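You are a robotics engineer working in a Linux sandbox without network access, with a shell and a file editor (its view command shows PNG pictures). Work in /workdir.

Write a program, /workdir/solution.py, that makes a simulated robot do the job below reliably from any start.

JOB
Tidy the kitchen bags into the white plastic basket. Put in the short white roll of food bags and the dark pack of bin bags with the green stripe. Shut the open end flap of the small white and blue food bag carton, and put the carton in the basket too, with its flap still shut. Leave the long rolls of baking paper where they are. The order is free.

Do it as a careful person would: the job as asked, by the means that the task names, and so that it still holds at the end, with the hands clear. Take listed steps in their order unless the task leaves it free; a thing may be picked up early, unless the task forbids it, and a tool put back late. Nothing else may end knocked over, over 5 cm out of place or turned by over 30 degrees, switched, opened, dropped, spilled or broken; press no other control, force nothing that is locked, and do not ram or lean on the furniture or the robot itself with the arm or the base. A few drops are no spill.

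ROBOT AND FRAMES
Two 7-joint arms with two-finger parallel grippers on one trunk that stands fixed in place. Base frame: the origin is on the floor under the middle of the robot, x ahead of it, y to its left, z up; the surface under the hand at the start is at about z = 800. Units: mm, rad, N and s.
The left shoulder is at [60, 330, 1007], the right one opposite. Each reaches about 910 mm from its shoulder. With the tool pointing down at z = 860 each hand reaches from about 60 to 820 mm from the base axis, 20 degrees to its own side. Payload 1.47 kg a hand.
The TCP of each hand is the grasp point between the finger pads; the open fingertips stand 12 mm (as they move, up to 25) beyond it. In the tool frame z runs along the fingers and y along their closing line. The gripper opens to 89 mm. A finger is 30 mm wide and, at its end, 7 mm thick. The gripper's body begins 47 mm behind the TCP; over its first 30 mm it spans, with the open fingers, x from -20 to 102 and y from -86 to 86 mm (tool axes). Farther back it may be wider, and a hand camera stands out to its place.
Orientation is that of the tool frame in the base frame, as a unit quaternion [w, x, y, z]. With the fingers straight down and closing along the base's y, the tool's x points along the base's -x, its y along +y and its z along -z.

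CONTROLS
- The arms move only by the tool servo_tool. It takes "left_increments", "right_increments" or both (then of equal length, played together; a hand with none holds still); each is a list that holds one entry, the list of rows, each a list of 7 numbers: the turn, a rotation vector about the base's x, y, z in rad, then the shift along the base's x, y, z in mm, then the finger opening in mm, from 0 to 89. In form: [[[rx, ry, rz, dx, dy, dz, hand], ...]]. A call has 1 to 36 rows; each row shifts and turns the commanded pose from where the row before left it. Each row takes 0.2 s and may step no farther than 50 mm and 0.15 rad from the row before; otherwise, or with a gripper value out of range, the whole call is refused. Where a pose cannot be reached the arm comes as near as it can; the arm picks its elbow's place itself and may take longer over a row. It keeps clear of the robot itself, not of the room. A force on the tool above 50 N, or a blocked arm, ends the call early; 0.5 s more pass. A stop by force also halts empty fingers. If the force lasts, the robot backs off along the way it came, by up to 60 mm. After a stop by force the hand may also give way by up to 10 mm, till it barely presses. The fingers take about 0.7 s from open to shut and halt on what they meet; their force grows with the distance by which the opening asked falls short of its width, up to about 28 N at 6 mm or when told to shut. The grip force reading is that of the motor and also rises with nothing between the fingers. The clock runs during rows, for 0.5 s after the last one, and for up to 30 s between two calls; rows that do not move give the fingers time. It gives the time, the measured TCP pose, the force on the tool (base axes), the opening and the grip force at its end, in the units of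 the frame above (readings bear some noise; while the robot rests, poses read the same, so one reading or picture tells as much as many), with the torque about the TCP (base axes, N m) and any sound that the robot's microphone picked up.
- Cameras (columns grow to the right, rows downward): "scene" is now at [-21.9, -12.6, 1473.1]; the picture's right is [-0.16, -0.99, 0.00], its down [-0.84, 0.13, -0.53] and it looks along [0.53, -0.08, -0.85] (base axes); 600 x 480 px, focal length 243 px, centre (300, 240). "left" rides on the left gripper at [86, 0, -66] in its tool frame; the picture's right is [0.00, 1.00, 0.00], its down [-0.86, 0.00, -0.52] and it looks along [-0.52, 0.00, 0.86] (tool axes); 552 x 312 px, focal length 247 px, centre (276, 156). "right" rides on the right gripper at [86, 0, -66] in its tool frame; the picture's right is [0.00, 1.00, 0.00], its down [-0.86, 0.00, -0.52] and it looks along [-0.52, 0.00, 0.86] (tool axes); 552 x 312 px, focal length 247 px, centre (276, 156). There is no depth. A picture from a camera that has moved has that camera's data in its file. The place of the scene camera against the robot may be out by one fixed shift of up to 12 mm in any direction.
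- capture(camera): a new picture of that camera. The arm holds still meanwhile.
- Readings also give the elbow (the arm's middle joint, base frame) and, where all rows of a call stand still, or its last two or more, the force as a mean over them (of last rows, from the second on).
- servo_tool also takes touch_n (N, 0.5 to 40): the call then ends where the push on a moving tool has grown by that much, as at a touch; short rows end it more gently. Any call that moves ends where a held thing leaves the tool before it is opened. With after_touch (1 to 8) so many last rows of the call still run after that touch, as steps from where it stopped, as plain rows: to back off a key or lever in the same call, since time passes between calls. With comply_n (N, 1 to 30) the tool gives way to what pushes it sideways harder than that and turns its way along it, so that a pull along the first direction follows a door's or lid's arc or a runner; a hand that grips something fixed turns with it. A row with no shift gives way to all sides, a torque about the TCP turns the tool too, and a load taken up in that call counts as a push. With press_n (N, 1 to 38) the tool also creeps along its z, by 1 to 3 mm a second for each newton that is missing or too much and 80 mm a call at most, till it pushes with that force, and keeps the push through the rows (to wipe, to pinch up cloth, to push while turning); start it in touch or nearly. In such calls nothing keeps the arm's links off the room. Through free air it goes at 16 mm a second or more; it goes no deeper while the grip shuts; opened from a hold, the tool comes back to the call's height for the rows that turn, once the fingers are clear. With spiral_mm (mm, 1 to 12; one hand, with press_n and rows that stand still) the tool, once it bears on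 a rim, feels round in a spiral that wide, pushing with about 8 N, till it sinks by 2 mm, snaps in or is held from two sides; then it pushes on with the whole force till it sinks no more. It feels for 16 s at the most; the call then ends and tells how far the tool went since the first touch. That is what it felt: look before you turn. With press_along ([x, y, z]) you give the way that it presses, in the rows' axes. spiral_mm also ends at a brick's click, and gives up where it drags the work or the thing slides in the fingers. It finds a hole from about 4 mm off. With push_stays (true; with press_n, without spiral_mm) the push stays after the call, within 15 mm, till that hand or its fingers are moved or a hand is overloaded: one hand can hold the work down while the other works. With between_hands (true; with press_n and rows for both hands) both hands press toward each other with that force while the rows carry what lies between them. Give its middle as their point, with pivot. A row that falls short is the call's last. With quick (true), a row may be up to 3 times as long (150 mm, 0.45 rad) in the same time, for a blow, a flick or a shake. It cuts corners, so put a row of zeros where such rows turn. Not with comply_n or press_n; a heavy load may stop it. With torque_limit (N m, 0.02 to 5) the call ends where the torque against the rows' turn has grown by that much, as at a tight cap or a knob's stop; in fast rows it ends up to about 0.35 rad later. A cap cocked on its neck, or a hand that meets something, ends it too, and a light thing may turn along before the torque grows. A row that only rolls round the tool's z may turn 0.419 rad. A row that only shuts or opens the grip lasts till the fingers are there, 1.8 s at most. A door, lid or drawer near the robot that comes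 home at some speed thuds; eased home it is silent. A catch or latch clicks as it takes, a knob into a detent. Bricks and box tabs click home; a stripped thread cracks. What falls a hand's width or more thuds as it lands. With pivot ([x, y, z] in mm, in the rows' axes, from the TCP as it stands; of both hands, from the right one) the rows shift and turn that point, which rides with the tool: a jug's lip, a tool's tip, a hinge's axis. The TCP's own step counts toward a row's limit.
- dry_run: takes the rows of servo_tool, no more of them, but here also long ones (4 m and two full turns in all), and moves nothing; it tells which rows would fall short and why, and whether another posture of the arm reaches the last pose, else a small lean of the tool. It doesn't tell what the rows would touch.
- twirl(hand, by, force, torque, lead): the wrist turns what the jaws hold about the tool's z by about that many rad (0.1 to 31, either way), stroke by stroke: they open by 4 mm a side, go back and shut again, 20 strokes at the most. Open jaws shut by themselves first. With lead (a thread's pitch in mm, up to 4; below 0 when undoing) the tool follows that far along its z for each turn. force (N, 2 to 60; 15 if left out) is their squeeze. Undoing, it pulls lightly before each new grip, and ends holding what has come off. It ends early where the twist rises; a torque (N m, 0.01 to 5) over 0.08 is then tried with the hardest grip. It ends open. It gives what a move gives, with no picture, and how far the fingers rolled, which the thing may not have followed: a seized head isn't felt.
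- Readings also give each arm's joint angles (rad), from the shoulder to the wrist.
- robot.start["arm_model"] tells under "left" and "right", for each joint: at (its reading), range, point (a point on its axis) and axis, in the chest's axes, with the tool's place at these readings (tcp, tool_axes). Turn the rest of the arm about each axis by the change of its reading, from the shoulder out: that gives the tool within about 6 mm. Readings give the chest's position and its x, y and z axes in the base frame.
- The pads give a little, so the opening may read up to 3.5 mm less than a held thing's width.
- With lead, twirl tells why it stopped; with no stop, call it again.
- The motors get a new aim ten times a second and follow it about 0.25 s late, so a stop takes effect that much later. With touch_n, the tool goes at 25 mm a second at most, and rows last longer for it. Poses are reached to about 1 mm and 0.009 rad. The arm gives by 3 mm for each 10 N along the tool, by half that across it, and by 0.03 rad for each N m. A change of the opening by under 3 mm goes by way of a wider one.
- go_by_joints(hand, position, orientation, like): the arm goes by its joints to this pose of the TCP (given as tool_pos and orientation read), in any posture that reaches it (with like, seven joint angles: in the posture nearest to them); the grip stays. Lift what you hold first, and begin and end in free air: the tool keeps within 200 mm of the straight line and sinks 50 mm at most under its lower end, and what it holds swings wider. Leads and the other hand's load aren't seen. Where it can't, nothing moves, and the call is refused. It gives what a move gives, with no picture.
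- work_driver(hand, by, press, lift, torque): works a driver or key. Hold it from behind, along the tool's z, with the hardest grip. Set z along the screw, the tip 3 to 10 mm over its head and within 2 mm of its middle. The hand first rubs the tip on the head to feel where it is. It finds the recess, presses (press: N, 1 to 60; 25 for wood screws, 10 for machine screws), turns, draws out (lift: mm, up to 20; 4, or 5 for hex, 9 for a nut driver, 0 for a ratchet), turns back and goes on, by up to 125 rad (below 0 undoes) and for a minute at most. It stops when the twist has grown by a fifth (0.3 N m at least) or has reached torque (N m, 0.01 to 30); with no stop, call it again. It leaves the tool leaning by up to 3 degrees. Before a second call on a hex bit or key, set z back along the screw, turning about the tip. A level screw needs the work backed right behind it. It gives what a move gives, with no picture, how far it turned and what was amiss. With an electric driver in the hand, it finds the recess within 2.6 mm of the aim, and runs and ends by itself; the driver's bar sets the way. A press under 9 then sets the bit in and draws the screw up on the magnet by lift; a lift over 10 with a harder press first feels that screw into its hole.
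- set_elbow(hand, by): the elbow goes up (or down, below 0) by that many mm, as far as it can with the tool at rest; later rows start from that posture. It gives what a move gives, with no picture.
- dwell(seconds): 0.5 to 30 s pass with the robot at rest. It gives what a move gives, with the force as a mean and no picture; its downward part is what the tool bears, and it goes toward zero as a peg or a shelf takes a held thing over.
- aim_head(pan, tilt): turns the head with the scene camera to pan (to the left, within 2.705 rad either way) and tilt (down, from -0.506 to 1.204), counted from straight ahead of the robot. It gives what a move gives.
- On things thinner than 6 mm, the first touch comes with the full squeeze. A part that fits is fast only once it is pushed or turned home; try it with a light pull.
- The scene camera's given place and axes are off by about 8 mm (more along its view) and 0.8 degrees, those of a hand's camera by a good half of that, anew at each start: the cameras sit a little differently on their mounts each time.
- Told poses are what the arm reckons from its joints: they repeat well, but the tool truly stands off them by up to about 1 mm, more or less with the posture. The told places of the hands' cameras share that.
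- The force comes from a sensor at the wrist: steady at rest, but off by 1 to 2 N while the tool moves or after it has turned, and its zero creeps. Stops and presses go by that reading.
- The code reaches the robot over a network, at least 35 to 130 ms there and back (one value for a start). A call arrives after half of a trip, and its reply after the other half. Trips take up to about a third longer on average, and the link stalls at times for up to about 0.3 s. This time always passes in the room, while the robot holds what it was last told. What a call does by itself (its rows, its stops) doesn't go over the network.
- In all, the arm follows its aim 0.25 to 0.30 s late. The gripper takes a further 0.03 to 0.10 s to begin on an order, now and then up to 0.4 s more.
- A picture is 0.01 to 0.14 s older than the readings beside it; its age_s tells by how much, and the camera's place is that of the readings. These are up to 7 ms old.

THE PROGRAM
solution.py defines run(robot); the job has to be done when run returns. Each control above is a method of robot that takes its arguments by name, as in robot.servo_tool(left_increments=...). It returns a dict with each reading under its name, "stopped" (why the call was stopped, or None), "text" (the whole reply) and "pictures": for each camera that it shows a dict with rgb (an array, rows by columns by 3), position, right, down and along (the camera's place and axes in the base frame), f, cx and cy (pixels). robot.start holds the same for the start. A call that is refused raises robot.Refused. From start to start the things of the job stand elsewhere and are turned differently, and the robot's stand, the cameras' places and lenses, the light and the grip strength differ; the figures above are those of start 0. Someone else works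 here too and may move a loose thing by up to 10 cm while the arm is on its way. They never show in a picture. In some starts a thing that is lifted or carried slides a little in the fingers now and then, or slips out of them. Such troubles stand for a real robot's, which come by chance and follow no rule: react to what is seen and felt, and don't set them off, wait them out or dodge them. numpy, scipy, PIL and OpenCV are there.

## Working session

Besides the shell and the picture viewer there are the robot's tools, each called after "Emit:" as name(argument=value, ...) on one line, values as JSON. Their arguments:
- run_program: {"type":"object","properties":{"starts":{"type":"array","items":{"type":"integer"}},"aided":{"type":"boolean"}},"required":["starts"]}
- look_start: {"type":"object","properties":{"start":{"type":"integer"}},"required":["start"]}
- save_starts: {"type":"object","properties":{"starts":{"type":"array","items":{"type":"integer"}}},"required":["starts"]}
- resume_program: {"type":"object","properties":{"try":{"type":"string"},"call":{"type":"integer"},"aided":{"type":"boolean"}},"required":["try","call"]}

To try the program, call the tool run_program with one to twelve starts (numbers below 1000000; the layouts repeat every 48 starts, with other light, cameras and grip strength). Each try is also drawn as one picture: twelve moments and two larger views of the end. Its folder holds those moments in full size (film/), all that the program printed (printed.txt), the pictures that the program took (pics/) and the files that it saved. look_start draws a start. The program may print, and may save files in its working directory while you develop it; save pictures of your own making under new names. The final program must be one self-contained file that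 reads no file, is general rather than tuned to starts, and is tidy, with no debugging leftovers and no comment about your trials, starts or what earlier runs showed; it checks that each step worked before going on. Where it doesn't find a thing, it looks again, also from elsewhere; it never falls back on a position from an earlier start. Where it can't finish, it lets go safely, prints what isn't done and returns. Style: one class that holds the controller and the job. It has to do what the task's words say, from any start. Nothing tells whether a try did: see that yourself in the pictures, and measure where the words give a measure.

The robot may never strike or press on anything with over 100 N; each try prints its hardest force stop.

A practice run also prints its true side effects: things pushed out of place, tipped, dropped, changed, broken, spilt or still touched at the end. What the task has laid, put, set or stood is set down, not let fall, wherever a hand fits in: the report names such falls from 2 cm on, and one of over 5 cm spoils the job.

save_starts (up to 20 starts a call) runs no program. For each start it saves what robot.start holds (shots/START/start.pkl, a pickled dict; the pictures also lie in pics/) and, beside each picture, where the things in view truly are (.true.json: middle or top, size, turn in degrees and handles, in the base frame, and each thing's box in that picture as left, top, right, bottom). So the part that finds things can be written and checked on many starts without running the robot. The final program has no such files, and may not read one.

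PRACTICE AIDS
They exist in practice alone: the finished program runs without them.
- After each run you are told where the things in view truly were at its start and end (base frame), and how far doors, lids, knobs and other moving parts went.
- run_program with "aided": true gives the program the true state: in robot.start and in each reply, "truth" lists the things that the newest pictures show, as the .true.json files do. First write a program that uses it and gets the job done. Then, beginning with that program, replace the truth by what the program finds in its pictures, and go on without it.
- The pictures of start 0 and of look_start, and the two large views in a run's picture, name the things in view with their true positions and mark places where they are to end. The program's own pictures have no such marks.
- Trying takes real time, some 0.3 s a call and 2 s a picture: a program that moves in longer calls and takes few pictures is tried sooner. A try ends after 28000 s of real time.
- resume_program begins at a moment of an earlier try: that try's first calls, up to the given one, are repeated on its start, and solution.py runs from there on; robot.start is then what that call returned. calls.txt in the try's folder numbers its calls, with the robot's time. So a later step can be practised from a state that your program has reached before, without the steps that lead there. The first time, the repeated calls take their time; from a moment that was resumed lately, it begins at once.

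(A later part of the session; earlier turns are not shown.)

```bash
cd /workdir; cat src/c_see.py
```

```text
    # ---------------------------------------------------------------- pictures

    @staticmethod
    def project(view, points):
        rays = (points - view.position) @ view.axes
        return view.centre + view.f * rays[..., :2] / np.maximum(rays[..., 2:], 1.0)

    @staticmethod
    def sample(image, pixels):
        """Interpolated values of an image; 0 outside it."""
        return map_coordinates(image, [pixels[..., 1], pixels[..., 0]], order=1)

    def make_view(self, camera, picture):
        """A picture with its camera, the maps that tell things from the counter, and what is hidden."""
        view = Record(camera=camera, position=np.array(picture["position"], float), f=picture["f"],
                      centre=np.array([picture["cx"], picture["cy"]]) - 0.5,
                      axes=np.column_stack([picture[k] for k in ("right", "down", "along")]))
        rgb = cv2.GaussianBlur(np.asarray(picture["rgb"], np.float32), (0, 0), 0.6)
        view.clear = self.clear_pixels(view, rgb.shape[:2])
        red, green, blue = cv2.split(rgb)
        values = blue[view.clear > 0] if view.clear.any() else blue
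        dark = max(np.median(values[values <= np.percentile(values, 95) / 3 + values.min()]), 8.0)
        view.light = 1 - np.exp(-blue / (3.5 * dark))
        view.blue = (blue - red) / (blue + red + dark)
        greenness = (green - np.maximum(red, blue)) / (green + dark)
        yellowness = (np.minimum(red, 1.2 * green) - blue) / (red + 2 * dark) - np.abs(red - green) / (red + dark)
        view.colour = np.maximum(np.clip((greenness - 0.08) / 0.1, 0, 1), np.clip((yellowness - 0.2) / 0.1, 0, 1))
        return view

    def clear_pixels(self, view, shape):
        """1 where the picture shows the room, 0 where the robot or a held thing is in the way."""
        clear = np.ones(shape, np.uint8)
        solids = []
        for hand in HANDS:
            solids += [apply(self.tool(hand), part) for part in self.hand_parts(self.width(hand))]
            if self.held and self.held.hand == hand:
                solids.append(apply(self.tool(hand) @ self.held.offset, corners(self.held.thing.size + 6)))
            ball = np.vstack([np.eye(3), -np.eye(3), corners(1.15)]) * 66
            chain = self.arm_chain(hand, self.joints(hand))
            solids += [np.vstack([a + ball, b + ball]) for a, b in zip(chain, chain[1:])]
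        for solid in solids:
            pairs = (solid[:, None] + (solid[None] - solid[:, None]) * np.linspace(0, 0.5, 4)[:, None, None, None])
            points = pairs.reshape(-1, 3)
            points = points[(points - view.position) @ view.axes[:, 2] > 12]
            if len(points) > 2:
                cv2.fillConvexPoly(clear, cv2.convexHull(self.project(view, points).astype(np.int32)), 0)
        clear = cv2.erode(clear, np.ones((7, 7), np.uint8), borderValue=0)
        return clear.astype(np.float32)

    # ---------------------------------------------------------------- finding things in a picture

    @staticmethod
    def make_thing(name, x, y, yaw, on_side=False, hinge=None, flap=FLAP_OPEN):
        """A thing lying flat, x along it; hinge points from a carton's axis to its open flap's fold at +x."""
        size = np.array(SIZE[name], float)[[0, 2, 1] if on_side else [0, 1, 2]]
        return Record(name=name, size=size, hinge=hinge, flap=flap, top_only=False, zoom=1.0, score=0.0,
                      pose=shift(x, y, COUNTER + size[2] / 2) @ turn(Z, yaw))

    @staticmethod
    def flap_points(thing, along, across):
        """Points on a carton's open flap, by shares of its length and width, in the carton's frame."""
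        hinge = thing.hinge
        fold = np.cross(hinge, X)
        length = np.abs(hinge) @ thing.size
        out = X * np.sin(np.radians(thing.flap)) - hinge * np.cos(np.radians(thing.flap))
        shares = grid(along, across)
        return (X * thing.size[0] + hinge * length) / 2 + shares[:, :1] * length * out + shares[:, 1:] * fold * thing.size

    def convex_parts(self, thing):
        """Corner points of the convex parts whose outline is seen, in the thing's frame."""
        half = thing.size / 2
        angles = np.arange(16) * np.pi / 8 + np.pi / 16
        ring = np.column_stack([np.cos(angles), np.sin(angles)])
        if thing.name == BASKET:
            rim, neck, foot = (np.column_stack([np.sign(ring) * (half[:2] - 30 - inset) + 30 * ring, np.full(16, z)])
                               for inset, z in ((0, half[2] - 2), (14, half[2] - 2), (35, -half[2])))
            return [rim, np.vstack([neck, foot])]
        if thing.name in ROUND:
            return [np.vstack([np.column_stack([np.full(16, end), ring * half[1]]) for end in (-half[0], half[0])])]
        flap = [] if thing.hinge is None else [self.flap_points(thing, (0, 1), (-0.5, 0.5))]
        return [corners(thing.size)[1::2] if thing.top_only else corners(thing.size)] + flap

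    def outline(self, view, thing):
        """Points along a thing's outline in a view: their places, pixels and outward normals."""
        solids = [apply(thing.pose, part * [thing.zoom, thing.zoom, 1]) for part in self.convex_parts(thing)]
        shadows = [self.project(view, solid).astype(np.float32) for solid in solids]
        hulls = [cv2.convexHull(shadow, returnPoints=False)[:, 0] for shadow in shadows]
        spacing = cv2.arcLength(shadows[0][hulls[0]], True) / 90
        found = []
        for k, hull in enumerate(hulls):
            loop = np.append(hull, hull[0])
            sides = np.diff(shadows[k][loop], axis=0)
            run = np.append(0, np.cumsum(np.linalg.norm(sides, axis=1) + 1e-6))
            steps = np.arange(spacing / 2, run[-1], spacing)
            side = np.searchsorted(run, steps) - 1
            share = ((steps - run[side]) / np.diff(run)[side])[:, None]
            points = solids[k][loop[side]] * (1 - share) + solids[k][loop[side + 1]] * share
            normals = sides[side][:, ::-1] * [1, -1] / np.diff(run)[side, None]
            pixels = self.project(view, points)
            keep = np.ones(len(points), bool)
            if len(hulls) > 1 and (k or thing.name != BASKET):
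                other = shadows[1 - k][hulls[1 - k]]
                keep = np.array([cv2.pointPolygonTest(other, tuple(p), False) < 0 for p in pixels + normals], bool)
            found.append((points[keep], pixels[keep], normals[keep]))
        return [np.vstack(column) for column in zip(*found)]

    def edges(self, view, pixels, normals, reach):
        """The best light-to-dark step within reach of each outline pixel: offset, height, whether in sight."""
        offsets = np.arange(-np.ceil(reach) - 1.5, np.ceil(reach) + 1.6, 0.5)
        line = pixels[:, None] + normals[:, None] * offsets[:, None]
        light, clear = self.sample(view.light, line), self.sample(view.clear, line)
        steps = (light[:, :-6] - light[:, 6:]) * (np.minimum(clear[:, :-6], clear[:, 6:]) > 0.9)
        offsets = offsets[3:-3]
        best = np.argmax(steps * (1 - 0.4 * (offsets / offsets[-1]) ** 2), axis=1)
        return offsets[best], steps[np.arange(len(best)), best], clear[:, clear.shape[1] // 2] > 0.9

    def fit_outline(self, view, thing):
        """Slide and turn a light thing on the counter till its outline lies on the picture's edges; score it.

        The zoom takes up the few percent by which the camera's place and lens are not known.
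        """
        firm = 0.12 if thing.name == BASKET else 0.25
        distance = np.linalg.norm(thing.pose[:3, 3] - view.position)
        scale, doubt = view.f / distance, 1.5 + 700 / distance
        for reach in (26, 18, 12, 8, 5, 3):
            reach = max(reach * scale, 2.0)
            points, pixels, normals = self.outline(view, thing)
            offsets, steps, _ = self.edges(view, pixels, normals, reach)
            arms = (points - thing.pose[:3, 3]) * [0.01, 0.01, 0]
            motions = (X, Y, np.cross(Z, arms), arms)
            slopes = np.column_stack([np.sum((self.project(view, points + m) - pixels) * normals, 1) for m in motions])
            move, damping = np.zeros(4), np.append(np.full(3, 0.05 * scale ** 2), (reach / doubt) ** 2)
            pull = damping * [0, 0, 0, 100 * (1 - thing.zoom)]
            for _ in range(4):
                weights = np.clip(steps / firm - 0.3, 0, 1) / (1 + (3 * (offsets - slopes @ move) / reach) ** 2)
                weighted = slopes.T * weights
                move = np.linalg.solve(weighted @ slopes + np.diag(damping), weighted @ offsets + pull)
            thing.pose = shift(move[0], move[1]) @ thing.pose @ turn(Z, move[2] / 100)
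            thing.zoom = np.clip(thing.zoom + move[3] / 100, 1 - 0.02 * doubt, 1 + 0.02 * doubt)
        points, pixels, normals = self.outline(view, thing)
        _, steps, seen = self.edges(view, pixels, normals, max(2.0 * scale, 1.0))
        agree = np.clip(steps / firm, 0, 1)
        local = apply(np.linalg.inv(thing.pose), points)[:, :2] / (thing.size[:2] / 2)
        borders = [seen & (sign * local[:, k] > 0.97 - 0.5 * k) for k, sign in product((0, 1), (-1, 1))]
        worst = min((agree[border].mean() for border in borders if border.sum() > 3), default=0.0)
        thing.seen = seen.mean()
        thing.score = agree[seen].sum() / max(seen.sum(), 1) * (0.75 + 0.25 * worst)
        return thing

    def proposals(self, view, name, region, count):
        """Rough places (x, y, yaw) in a region where a patch of the thing's size stands out."""
        length, width, height = SIZE[name]
        plane = BASKET_RIM if name == BASKET else COUNTER + height / 2
        cell = 3.0
        low, high = region[0] - length, region[1] + length
        xs, ys = np.meshgrid(np.arange(low[0], high[0], cell), np.arange(low[1], high[1], cell), indexing="ij")
        pixels = self.project(view, np.stack([xs, ys, np.full_like(xs, plane)], -1)).astype(np.float32)
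        light, colour, clear = (cv2.remap(m, pixels, None, cv2.INTER_LINEAR) for m in (view.light, view.colour, view.clear))
        if name == PACK:
            colour *= clear
            mark = cv2.blur(np.maximum(colour, self.lettering(light, 7)), (5, 5))
            likely = (cv2.blur(colour, (37, 37)) > 0.004) & (mark > 0.1)
        else:
            mark = light
            likely = cv2.blur(light, (9, 9)) > 0.5
        mark = np.where(clear > 0.9, mark, np.nan)
        likely &= (xs >= region[0, 0]) & (xs <= region[1, 0]) & (ys >= region[0, 1]) & (ys <= region[1, 1])
        stride = 4 if name == BASKET else 3
        centres = np.stack([xs, ys], -1)[::stride, ::stride][likely[::stride, ::stride]]
        slant = (centres - view.position[:2]) / (view.position[2] - plane)
        spread = np.linspace(-0.75, 0.75, 6)
        border = np.vstack([grid(spread, (-1, 1)), grid((-1, 1), spread * (1 if name == BASKET else 0.5))])
        outward = np.where(np.abs(border) == 1, border, 0)
        places, scores = [], []
        for yaw in np.arange(0, np.pi, np.pi / (45 if length > 300 else 24)):
            axes = turn(Z, yaw)[:2, :2]
            lean = np.abs(slant @ axes)
            half = np.array([length + 30 * (name == CARTON), width]) / 2 + lean * height / 2 * (name != BASKET)
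            if name in ROUND:
                half[:, 1] = width / 2 * np.hypot(1, lean[:, 1])
            band = outward * [{CARTON: 30, PACK: 25}.get(name, 11), 13 if name == PACK else 11]
            rim = border * half[:, None]
            if name == BASKET:
                rim += outward * np.maximum(-outward * (slant @ axes)[:, None] * 85 - 30, 0)
            cells = [((centres[:, None] + (rim + s * band) @ axes.T - low) / cell).astype(int) for s in (-1, 1)]
            inner, outer = (mark[c[..., 0].clip(0, len(xs) - 1), c[..., 1].clip(0, xs.shape[1] - 1)] for c in cells)
            scores.append(np.nan_to_num(np.clip((inner - outer) / 0.35, -0.5, 1), nan=0.25).mean(1))
            places.append(np.column_stack([centres, np.full(len(centres), yaw)]))
        places, scores = np.vstack(places), np.concatenate(scores)
        picked = []
        while len(picked) < count and len(scores) and scores.max() > 0.33:
            picked.append(places[np.argmax(scores)])
            scores[np.linalg.norm(places[:, :2] - picked[-1][:2], axis=1) < 70] = 0
        return picked

    @staticmethod
    def lettering(light, size):
        """1 on light strokes that are thinner than size cells."""
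        strokes = cv2.morphologyEx(light, cv2.MORPH_TOPHAT, np.ones((size, size), np.uint8))
        return np.clip((strokes - 0.18) / 0.15, 0, 1)

    def top_view(self, view, image, pose, half_length, half_width):
        """An image resampled at 2 mm over the x-y plane of a pose, and the cells' x and y."""
        along, across = np.meshgrid(np.arange(-half_length, half_length + 1, 2.0),
                                    np.arange(-half_width, half_width + 1, 2.0))
        points = apply(pose, np.stack([along, across, np.zeros_like(along)], -1).reshape(-1, 3))
        return self.sample(image, self.project(view, points)).reshape(along.shape), along, across

    def fit_pack(self, view, x, y, yaw):
        """The dark pack has no sure outline on the dark counter: lay its shape round its print instead."""
        pack = self.make_thing(PACK, x, y, yaw)
        for margin in (20, 14, 10):
            (light, along, across), (colour, _, _), (clear, _, _) = (
                self.top_view(view, image, pack.pose, 150, 90) for image in (view.light, view.colour, view.clear))
            eye = apply(np.linalg.inv(pack.pose), view.position[None])[0]
            half_width = pack.size[1] / 2 * np.hypot(1, eye[1] / eye[2])
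            near = (np.abs(across) < half_width + margin) & (np.abs(along) < pack.size[0] / 2 + 1.5 * margin)
            letters = self.lettering(light, 9) * (np.abs(along) < 70 + margin)
            mass = np.maximum(colour, 0.7 * letters) * clear
            cells, weights = np.column_stack([along[near], across[near]]), mass[near]
            best = (-1.0,)
            for angle in np.radians(np.arange(-10, 11, 1.0)):
                u, v = (cells @ turn(Z, angle)[:2, :2]).T
                profile = np.histogram(v, np.arange(-90, 91, 2.0), weights=weights)[0]
                best = max(best, (np.sum(cv2.GaussianBlur(profile, (0, 0), 1.0) ** 2), angle))
            u, v = (cells @ turn(Z, best[1])[:2, :2]).T
            middles = [self.middle(values, weights, half) for values, half in ((u, 92), (v, half_width))]
            pack.pose = pack.pose @ turn(Z, best[1]) @ shift(*middles)
        inside = (np.abs(across) < half_width + 3) & (np.abs(along) < 85)
        around = ~near & (np.abs(across) < half_width + 30) & (np.abs(along) < 125)
        covered = np.mean((mass * inside).sum(0)[np.abs(along[0]) < 70] > 2)
        tinted = min((colour * clear)[inside].mean() / 0.05, 1.0)
        plain = np.clip(1.6 - 2 * np.percentile(light[inside] * (1 - colour[inside]), 30), 0, 1)
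        pack.seen = clear[(np.abs(across) < half_width) & (np.abs(along) < 110)].mean()
        alone = np.clip(1 - 3 * mass[around].mean() - 3 * colour[around].mean(), 0, 1)
        on_counter = np.clip((0.55 - np.median(light[around])) / 0.2, 0.3, 1)
        pack.score = covered * tinted * plain * alone * on_counter
        return pack

    @staticmethod
    def middle(values, weights, half):
        """The middle of the window of a given half size that holds most of the weight."""
        centres = np.arange(-30, 30.1, 1.0)
        inside = np.clip((half + 3 - np.abs(values - centres[:, None])) / 6, 0, 1) @ weights
        return centres[inside >= 0.985 * inside.max()].mean()

    def fit_carton(self, view, x, y, yaw, close):
        """Fit the carton for each way that it and its flap may lie, and keep the likeliest.

        Its blue end may look as dark as the counter, so from close by its top alone is tried too.
        """
        kinds = [(False, Z, FLAP_OPEN, 0.0), (False, Z, 65, 0.02)]
        if close:
            kinds += [(False, Z, 40, 0.04), (False, Z, 130, 0.04), (False, Z, 160, 0.05), (False, -Z, 80, 0.06)]
            kinds += [(True, hinge, flap, 0.06) for hinge in (Y, -Y) for flap in (65, FLAP_OPEN)]
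        if self.flap != "open":
            unlikely = 0.06 if self.flap == "pushed" else -0.12
            kinds += [(False, None, 0, unlikely)] + close * [(True, None, 0, unlikely + 0.04)]
        fits = []
        for (*kind, unlikely), flip, top_only in product(kinds, (0, np.pi), {False, close}):
            carton = self.make_thing(CARTON, x, y, yaw + flip, *kind)
            carton.top_only = top_only
            carton.pose = carton.pose @ shift(-12 * (carton.hinge is not None))
            self.fit_outline(view, carton)
            top = grid(np.linspace(-0.47, 0.47, 30), np.linspace(-0.4, 0.4, 9), (0.5,)) * carton.size
            pixels = self.project(view, apply(carton.pose, top))
            blue, light, shown = (self.sample(image, pixels) for image in (view.blue, view.light, view.clear))
            shown = shown >= shown.max()
            white = np.median(blue[shown])
            printed = np.clip((np.percentile(blue[shown], 93) - white) / 0.04, 0, 1)
            carton.score *= (0.6 + 0.4 * printed) * np.clip(np.percentile(light[shown], 15) / 0.5, 0, 1)
            inked = (blue > white + 0.05) & shown
            carton.score -= sum(0.3 * max(inked[end * top[:, 0] > 60].mean() - 0.4, 0) for end in (-1, 1))
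            if carton.hinge is Z:
                # The flap is blue, and the large print lies on the left as one looks toward the flap.
                flap = self.flap_points(carton, (0.2, 0.4, 0.6, 0.8), (-0.3, 0, 0.3))
                pixels = self.project(view, apply(carton.pose, flap))
                carton.score -= 0.15 * np.mean((self.sample(view.blue, pixels) < white + 0.03) * self.sample(view.clear, pixels))
                unlikely -= 0.04 * np.clip(20 * np.mean(inked * np.sign(top[:, 1])), -1, 1)
            fits.append((carton.score - unlikely, len(fits), carton))
        return max(fits)[2]

    def fit(self, view, name, x, y, yaw, close=False):
        if name == PACK:
            return self.fit_pack(view, x, y, yaw)
        if name == CARTON:
            return self.fit_carton(view, x, y, yaw, close)
        thing = self.fit_outline(view, self.make_thing(name, x, y, yaw))
        if name == BASKET:
            (light, _, _), (clear, _, _) = (self.top_view(view, image, thing.pose @ shift(z=55), 180, 125)
                                            for image in (view.light, view.clear))
            shown = clear >= clear.max()
            thing.score *= np.clip((np.mean(cv2.blur(light, (7, 7))[shown] > 0.5) - 0.6 + 0.15 * (PACK in self.contents)) / 0.3, 0, 1)
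        else:
            (light, _, _), (blue, _, _), (clear, _, _) = (
                self.top_view(view, image, thing.pose, thing.size[0] / 2 - 22, 10)
                for image in (view.light, view.blue, view.clear))
            shown = clear >= clear.max()
            plain = np.clip(1.6 - np.ptp(np.percentile(blue[shown], (5, 95))) / 0.08, 0.3, 1)
            thing.score *= plain * np.clip(np.percentile(light[shown], 10) / 0.6, 0, 1)
        return thing

    def detect(self, view, name, near=None, radius=140):
        """All fits of a thing in a view, best first: over the whole work area, or round a point."""
        if near is None:
            region = np.array([[-150.0, -950.0], [1000.0, 950.0]])
        else:
            region = near[:2] + np.array([[-radius], [radius]])
        close = near is not None and view.camera != "scene"
        fits = [self.fit(view, name, *place, close) for place in self.proposals(view, name, region, 4 if near is None else 2)]
        return sorted(fits, key=lambda thing: -thing.score * min(thing.seen + 0.35, 1))

    def floor_look(self, view):
        """The lightness over the basket's floor, blurred across its slots."""
        plane = self.floor() @ shift(z=22)
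        light, clear = (cv2.blur(self.top_view(view, image, plane, *FLOOR_MAP)[0], (6, 10)) for image in (view.light, view.clear))
        return np.where(clear > 0.9, light, np.nan)

    @staticmethod
    def changes(look, before):
        """The broad patches where a light thing has covered the dark slots, or a dark thing the light floor."""
        change = np.nan_to_num(look - before)
        patches = np.zeros(change.shape, bool)
        for differs, gaps, breadth in ((change > 0.045, 5, 11), (change < -0.2, 13, 15)):
            differs = np.pad(differs, 16).astype(np.uint8)
            for operation, size in ((cv2.MORPH_CLOSE, gaps), (cv2.MORPH_OPEN, breadth)):
                differs = cv2.morphologyEx(differs, operation, cv2.getStructuringElement(cv2.MORPH_ELLIPSE, (size, size)))
            patches |= differs[16:-16, 16:-16] > 0
        return patches
```

```bash
cd /workdir; cat src/d_plan.py
```

```text
    # ---------------------------------------------------------------- planning

    @staticmethod
    def distance_to(thing, points):
        """The distance of points from the upright block that a thing takes up, flap included; below 0 inside."""
        local = (points - thing.pose[:3, 3]) @ thing.pose[:3, :3]
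        flap = 0 if thing.hinge is None else 26
        out = np.stack([np.abs(local[..., 0] - flap) - flap, np.abs(local[..., 1]), local[..., 2]], -1) - thing.size / 2
        return np.linalg.norm(np.maximum(out, 0), axis=-1) + np.minimum(out.max(-1), 0)

    def room(self, points, but=()):
        """The least distance of a set of points (or of each set) from the known things and the arms' columns."""
        distances = [self.distance_to(thing, points) for name, thing in self.things.items() if name not in but]
        for hand in HANDS:
            distances.append(np.linalg.norm((points - self.shoulder(hand))[..., :2], axis=-1) - 80)
        return np.min(distances, axis=(0, -1))

    @staticmethod
    def shut(thing):
        """A thing as it is once its flap is shut."""
        return Record(**{**vars(thing), "hinge": None})

    def body_points(self, thing):
        """Points over a thing's surface, in its own frame."""
        half = thing.size / 2
        if thing.name in ROUND:
            section = [level(k * np.pi / 4)[:2] * half[1] for k in range(8)]
        else:
            section = grid((-1, 0, 1), (-1, 0, 1)) * half[1:]
        points = np.array([[x, *yz] for x in np.linspace(-half[0], half[0], 7) for yz in section])
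        if thing.hinge is None:
            return points
        return np.vstack([points, self.flap_points(thing, (0.5, 1), (-0.5, 0.5))])

    def raised(self, hand, pose, load=None):
        """A pose at carrying height over a given one, leaning outward as far as the reach calls for."""
        points = self.hand_points(60) if load is None else np.vstack([self.hand_points(60), load])
        outward = level(heading(pose[:3, 3] - self.shoulder(hand)))
        for lean in np.radians((0, 6, 12, 18, 25, 32, -8, -16)):
            over = frame(pose[:3, 3], pose[:3, 2], pose[:3, 0])
            over[:3, :3] = turn(np.cross(outward, Z), lean)[:3, :3] @ pose[:3, :3]
            over[2, 3] += max(CARRY_HEIGHT - apply(over, points)[:, 2].min(), 0)
            if self.stretch(hand, over) < 630 and self.follows(hand, [pose, over]):
                return over
        return None

    def floor(self):
        """The frame of the basket's floor."""
        pose = self.things[BASKET].pose
        return pose @ shift(z=BASKET_FLOOR - pose[2, 3])

    def slot_costs(self, hand, thing, offset):
        """Costs and tool poses for laying a held thing in each slot, for each way to turn and tilt it."""
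        body, tool = self.body_points(self.shut(thing)), np.linalg.inv(offset)
        fingers = self.hand_points(thing.size[1] + 8)
        fingers = apply(tool, np.vstack([fingers, fingers[fingers[:, 2] > -75] - Z * 25]))
        rolls = (0, 8, -8, 15, -15, 22, -22) + ((30, -30, 37, -37) if thing.name in ROUND else ())
        costs, poses = [], []
        for flip, roll in product((0, np.pi), rolls):
            lie = turn(Z, flip) @ turn(X, np.radians(roll))
            lie[2, 3] = -apply(lie, body)[:, 2].min()
            heights = apply(lie, fingers)[:, 2]
            cost = (roll / (28 if thing.name in ROUND else 16)) ** 2 + shortfall(heights.min(), 0, 8)
            for points, from_walls, from_contents in ((body, 11, 12), (fingers[heights < SIZE[BASKET][2] + 10], 15, 8)):
                points = apply(SLOTS @ lie, points)
                walls = self.room_in_basket(points)
                cost += shortfall(walls, from_walls, 5) + 1e3 * (walls < 2)
                cost += np.minimum(shortfall(self.room_from_contents(points), from_contents, 7), 14)
            poses.append(self.floor() @ SLOTS @ lie @ tool)
            costs.append(cost + self.strain(hand, shift(z=40) @ poses[-1]))
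        return np.array(costs), np.array(poses)

    def later_costs(self, name):
        """For each slot that a thing may take, the least cost of then laying in the things still to come."""
        later = [other for other in ITEMS if other != name and other not in self.contents]
        halves = {each: np.abs(SLOTS[:, :2, :2]) @ SIZE[each][:2] / 2 for each in ITEMS}
        apart = np.abs(SLOTS[:, None, :2, 3] - SLOTS[:, :2, 3])

        def crowding(a, b):
            return np.minimum(shortfall((apart - halves[a][:, None] - halves[b]).max(-1), 24, 8), 20)

        costs = []
        for other in later:
            thing = self.make_thing(other, 0, 0, 0)
            offsets = [np.linalg.inv(shift(z=32 - thing.size[2] / 2) @ turn(Y, np.pi + pitch)) for pitch in (0, 0.25, 0.5)]
            alone = np.min([self.slot_costs(self.basket_hand(), thing, offset)[0] for offset in offsets], axis=(0, 1))
            costs.append(np.minimum(alone, 40) + crowding(name, other))
        if len(later) == 2:
            return (costs[0][:, :, None] + costs[1][:, None] + crowding(*later)).min((1, 2))
        return costs[0].min(1) if later else 0.0

    def places_in_basket(self, hand, thing, offset, later_costs):
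        """Costs and tool poses for setting a held thing down in the basket, cheapest first."""
        costs, poses = self.slot_costs(hand, thing, offset)
        costs = (costs + later_costs - np.min(later_costs)).ravel()
        order = np.argsort(costs)[:np.sum(costs < 1e3)]
        return costs[order], poses.reshape(-1, 4, 4)[order]

    def room_from_contents(self, points):
        """The least distance of each set of points from the things in the basket, in the frame of its floor."""
        if self.floor_room is None:
            return np.inf
        column, row = (np.clip((points[..., k] + half) / 2, 0, half).astype(int) for k, half in enumerate(FLOOR_MAP))
        return np.maximum(self.floor_room[row, column], points[..., 2] - SIZE[PACK][2]).min(-1)

    @staticmethod
    def room_in_basket(points):
        """The least distance of each set of points from the basket's walls and rim, in the frame of its floor."""
        height = points[..., 2:] / (BASKET_RIM - BASKET_FLOOR)
        inside = BASKET_INSIDE[0] + np.minimum(height, 1) * (BASKET_INSIDE[1] - BASKET_INSIDE[0]) - np.abs(points[..., :2])
        inside = np.minimum(inside.min(-1), (inside.sum(-1) - 14) / np.sqrt(2))     # its corners are rounded
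        return np.maximum(inside, points[..., 2] + BASKET_FLOOR - BASKET_RIM).min(-1)

    def first_way_down(self, hand, thing, offset, costs, poses):
        """The cheapest of the sorted poses that the arm can come down to: cost, pose, and the pose over it."""
        load = apply(offset, self.body_points(thing))
        failed = []
        for cost, pose in zip(costs, poses):
            if sum(np.abs(pose[:3, :3] - other[:3, :3]).max() < 0.01 for other in failed) > 2:
                continue
            over = self.raised(hand, shift(z=40) @ pose, load) if self.follows(hand, [pose]) else None
            if over is not None:
                return cost, pose, over
            failed.append(pose)
            if len(failed) > 40:
                break
        return np.inf, None, None

    def grips(self, hand, thing):
        """The grips across a lying thing that leave room for the hand, cheapest first."""
        found = []
        width = thing.size[1]
        shut = self.hand_points(width)
        rolls = (0, 10, -10, 20, -20) if thing.name in ROUND else (0,)
        alongs = (0, 15, -15, 35, -35) + ((55, -55) if thing.name == CARTON else ())
        for opening in (min(width + 36, 89), width + 18):
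            fingers = self.hand_points(opening)
            both = np.vstack([fingers, shut])
            for flip, pitch, roll in product((0, np.pi), (0, 10, -10, 20, -20, 30, -30, 40, -40, 50), rolls):
                rolled = thing.pose @ turn(X, np.radians(roll))
                lean = turn(Z, flip) @ turn(Y, np.pi + np.radians(pitch))
                low = apply(rolled @ lean, both)[:, 2].min() - (thing.pose[2, 3] - thing.size[2] / 2)
                rise = ((14 if thing.name == CARTON else 5) - low) / rolled[2, 2]
                if -apply(lean, shut)[:, 2].min() - rise < (8 if thing.name in ROUND else -8):
                    continue
                for along in alongs:
                    relative = shift(along * np.cos(flip), 0, rise) @ lean
                    pose = rolled @ relative
                    room = self.room(apply(pose, np.vstack([fingers, fingers - Z * 30])))
                    cost = ((pitch / 30) ** 2 + (roll / 20) ** 2 + (along / 40) ** 2 + shortfall(room, 18, 8)
                            + 0.5 * (pose[2, 0] < -0.1) + 0.7 * (flip != 0 and thing.hinge is not None)
                            + self.strain(hand, shift(z=40) @ pose))
                    if room > 3 and cost < 1e3:
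                        found.append(Record(hand=hand, cost=cost, opening=opening, roll=np.radians(roll), pose=pose,
                                            offset=np.linalg.inv(relative), kind=(pitch, along)))
        return sorted(found, key=lambda grip: grip.cost)

    def workable(self, grip):
        poses = [grip.pose, grip.pose @ shift(z=-55), shift(z=40) @ grip.pose]
        return self.follows(grip.hand, poses) and self.raised(grip.hand, poses[2]) is not None

    def choose_grip(self, thing):
        """The best grip that can take a thing to the basket; else the best to bring it nearer; else None."""
        options = []
        for hand in HANDS:
            grips = self.grips(hand, thing)
            nearer = next((grip for grip in grips[:40] if self.workable(grip)), None)
            if nearer is None:
                continue
            detour = 40 if thing.name in self.brought_nearer else 10
            options.append((nearer.cost + detour, len(options), False, nearer))
            if hand != self.basket_hand():
                continue
            later_costs, tried = self.later_costs(thing.name), set()
            for grip in grips:
                if grip.cost > 6 or grip.cost + 0.7 > min(options)[0] or len(tried) > 11:
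                    break
                if grip.kind not in tried and self.workable(grip):
                    tried.add(grip.kind)
                    ways = self.places_in_basket(hand, thing, grip.offset, later_costs)
                    cost = grip.cost + self.first_way_down(hand, self.shut(thing), grip.offset, *ways)[0]
                    if thing.hinge is not None:
                        cost += min(way[0] for way in self.flap_ways(thing, grip.offset))
                    options.append((cost, len(options), True, grip))
        if not options:
            return None
        _, _, direct, grip = min(options)
        grip.direct = direct
        return grip

    def basket_hand(self):
        basket = self.things[BASKET].pose[:3, 3]
        return min(HANDS, key=lambda hand: np.linalg.norm(basket - self.shoulder(hand)))

    def work_spots(self, reach):
        """Points round the middle of the places where things lay, so surely over the counter, and their costs."""
        steps = grid(np.arange(-reach, reach + 1, 30), np.arange(-reach, reach + 1, 30), (0,))
        steps = steps[np.linalg.norm(steps, axis=1) <= reach]
        middle = np.mean(list(self.first_places.values()), axis=0) * [1, 1, 0]
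        return middle + steps, (np.linalg.norm(steps, axis=1) / 110) ** 2

    def places_on_counter(self, hand, thing, offset):
        """Costs and tool poses for setting a held thing down within easy reach of the basket's hand."""
        spots, spot_costs = self.work_spots(210)
        distance = np.linalg.norm((spots - self.shoulder(self.basket_hand()))[:, :2], axis=1)
        spot_costs += shortfall(-distance, -600, 40) + shortfall(distance, 330, 40)
        tool = np.linalg.inv(offset)
        points = np.vstack([self.body_points(thing), apply(tool, self.hand_points(89))[::2]])
        costs, poses = [], []
        for yaw in np.arange(12) * np.pi / 6:
            lie = np.repeat((shift(z=COUNTER + thing.size[2] / 2) @ turn(Z, yaw))[None], len(spots), 0)
            lie[:, :3, 3] += spots
            room = self.room(apply(lie, points), but=[thing.name])
            costs.append(spot_costs + shortfall(room, 70, 25) + 1e3 * (room < 15) + self.strain(hand, lie @ tool))
            poses.append(lie @ tool)
        costs, poses = np.concatenate(costs), np.vstack(poses)
        order = np.argsort(costs)[:np.sum(costs < 1e3)]
        return costs[order], poses[order]

    def choose_draw(self, thing):
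        """A way to draw a carton nearer with the fingertips on its top: hand, pose at the touch, shift."""
        options = []
        top = thing.pose[:3, 3] + Z * thing.size[2] / 2
        body = apply(thing.pose, self.body_points(thing))
        for hand, lean in product(HANDS, np.radians((25, 33, 40, 46, 52))):
            outward = level(heading(top - self.shoulder(hand)))
            pose = frame(top, outward * np.sin(lean) - Z * np.cos(lean), outward) @ shift(15, 0, -self.finger_tip(30))
            for swerve, length in product(np.radians((0, 15, -15, 30, -30, 45, -45)), (80, 120, 160, 200)):
                way = -length * level(heading(outward) + swerve)
                room = self.room(body + way * np.linspace(0.2, 1, 6)[:, None, None], but=[thing.name]).min()
                left = min(np.linalg.norm((top + way - self.shoulder(h))[:2]) for h in HANDS)
                cost = (shortfall(room, 45, 15) + shortfall(-left, -650, 40) + swerve ** 2 + lean + length / 400
                        + self.strain(hand, pose))
                options.append((cost, len(options), hand, pose, way))
        for cost, _, hand, pose, way in sorted(options)[:60]:
            if cost < 1e3 and self.follows(hand, [shift(z=25) @ pose, pose, shift(*way) @ pose]):
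                return hand, pose, way
        return None

    def flap_stroke(self, carton, pose, lean, twist):
        """Poses for shut fingertips that fold the flap of a carton at a pose: from beside it, over it, down and home."""
        out, hinge = pose[:3, 0], pose[:3, :3] @ carton.hinge
        fold = pose[:3, 3] + (out * carton.size[0] + hinge * (np.abs(carton.hinge) @ carton.size)) / 2
        inset, high = (-5, 72) if carton.flap > 120 else (27, 50)
        tips = [fold + out * a + hinge * b for a, b in ((95, high), (inset, high), (inset, 28), (29, 18), (29, -34), (-10, -34))]
        axis = -out * np.cos(lean) - hinge * np.sin(lean)
        return [frame(tip, axis, -hinge) @ turn(Z, twist) @ shift(z=-self.finger_tip(0)) for tip in tips]

    def flap_ways(self, carton, offset):
        """The ways for the free hand to meet a held carton's flap: cost, lean, twist, how far it reaches below."""
        holding, pushing = apply(np.linalg.inv(offset), self.hand_points(carton.size[1])), self.hand_points(0)
        for lean, twist in product(np.radians((45, 25, 0)), np.radians((0, 90, -90, 180))):
            swept = np.vstack(apply(np.array(self.flap_stroke(carton, np.eye(4), lean, twist)), pushing))
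            apart = cdist(swept, holding).min()
            cost = shortfall(apart, 30, 10) + 1e3 * (apart < 12) + 0.2 * abs(twist) + 2 * (0.8 - lean)
            yield cost, lean, twist, -swept[:, 2].min()

    def choose_flap_stroke(self, holder, carton, offset):
        """Where to hold the carton, and the lean and twist of the other hand that shuts its flap."""
        pusher = OTHER[holder]
        spots, spot_costs = self.work_spots(180)
        tool = np.linalg.inv(offset)
        options = []
        for way_cost, lean, twist, below in self.flap_ways(carton, offset):
            stroke = self.flap_stroke(carton, np.eye(4), lean, twist)
            height = max(CARRY_HEIGHT + carton.size[2] / 2, BASKET_RIM + 20 + below)
            for yaw in np.arange(18) * np.pi / 9:
                at = np.repeat((shift(z=height) @ turn(Z, yaw))[None], len(spots), 0)
                at[:, :3, 3] += spots
                toward = self.shoulder(pusher) - spots
                cost = (spot_costs + (wrap(np.arctan2(toward[:, 1], toward[:, 0]) - yaw) / 0.7) ** 2
                        + self.strain(holder, at @ tool) + self.strain(pusher, at @ stroke[-1]) + way_cost)
                options += [(cost[k], len(options) + n, at[k], lean, twist) for n, k in enumerate(np.argsort(cost)[:3])]
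        for cost, _, at, lean, twist in sorted(options)[:150]:
            stroke = self.flap_stroke(carton, at, lean, twist)
            if cost < 1e3 and self.follows(holder, [at @ tool]) and self.follows(pusher, stroke):
                arms = [self.arm_points(h, self.inverse(h, p))[:-3] for h, p in ((holder, at @ tool), (pusher, stroke[-1]))]
                if cdist(*arms).min() > 160:
                    return at @ tool, lean, twist
        raise RuntimeError("no way to reach the flap")

    def view_cost(self, hand, thing, poses):
        """A cost for hand poses by how much of a thing the hand's camera misses, and how far and aslant it sees it."""
        points = apply(thing.pose, np.vstack([corners(thing.size + [50, 30, 0]), self.body_points(thing)[::-3] * 1.1]))
        lens = self.lens[hand]
        rays = apply(np.linalg.inv(poses @ lens.pose), points)
        across, down = (rays[..., k] / np.maximum(rays[..., 2], 1) for k in (0, 1))
        missed = (np.abs(across) > 1.05) | (np.abs(down) > 0.58) | ((down > 0.15) & (np.abs(across) > 0.3))
        sight = thing.pose[:3, 3] - (poses @ lens.pose)[:, :3, 3]
        distance = np.linalg.norm(sight, axis=1)
        return 8 * missed.mean(1) + distance / 250 + 4 * (1 + sight[:, 2] / distance) + self.strain(hand, poses)

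    def first_reachable(self, hand, poses, costs):
        points = self.hand_points(89)
        for k in np.argsort(costs)[:60]:
            if costs[k] < 1e3 and self.room(apply(poses[k], points)) > 25 and self.follows(hand, [poses[k]]):
                return poses[k]
        raise RuntimeError("no pose to look from")

    def view_from_above(self, hand, thing, elsewhere=False):
        """A hand pose on the way from the shoulder to a thing that shows all of it; if asked, not the present one."""
        sight = (thing.pose[:3, 3] - self.shoulder(hand)) * [1, 1, 0]
        distance, outward = np.linalg.norm(sight), unit(sight)
        heights = (1060, 1120, 1180) if thing.name == BASKET else (1000, 1050, 1100)
        poses = np.array([
            frame(self.shoulder(hand) * [1, 1, 0] + outward * max(distance - back, 250) + Z * height,
                  outward * np.sin(lean) - Z * np.cos(lean), outward) @ turn(Z, twist)
            for back, height, lean, twist in product((0, 50, 100, 150, 200, 260), heights, np.radians((0, 15, 30, 42)),
                                                     np.radians(np.arange(-150, 151, 30)))])
        moves = np.linalg.norm(((poses - self.tool(hand)) @ self.lens[hand].pose)[:, :3, 3], axis=1)
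        return self.first_reachable(hand, poses, self.view_cost(hand, thing, poses) + elsewhere * shortfall(moves, 100, 30))

    def view_before_grip(self, grip, thing):
        """A pose a little back from a grip that shows the thing between the open fingers."""
        outward = level(heading(grip.pose[:3, 3] - self.shoulder(grip.hand)))
        poses, costs = [], []
        for aside, back, lean in product((-25, 0, 25, 50), (120, 160, 200), (0, 0.15, 0.3, 0.45)):
            pose = grip.pose.copy()
            pose[:3, :3] = turn(np.cross(outward, Z), lean)[:3, :3] @ pose[:3, :3]
            pose = pose @ shift(aside, 0, -back)
            pose[2, 3] += max(CARRY_HEIGHT - 10 - apply(pose, self.hand_points(89))[:, 2].min(), 0)
            poses.append(pose)
            costs.append(lean + abs(aside) / 200 + 1e3 * (not self.follows(grip.hand, [grip.pose, pose])))
        poses = np.array(poses)
        return self.first_reachable(grip.hand, poses, costs + self.view_cost(grip.hand, thing, poses))
```

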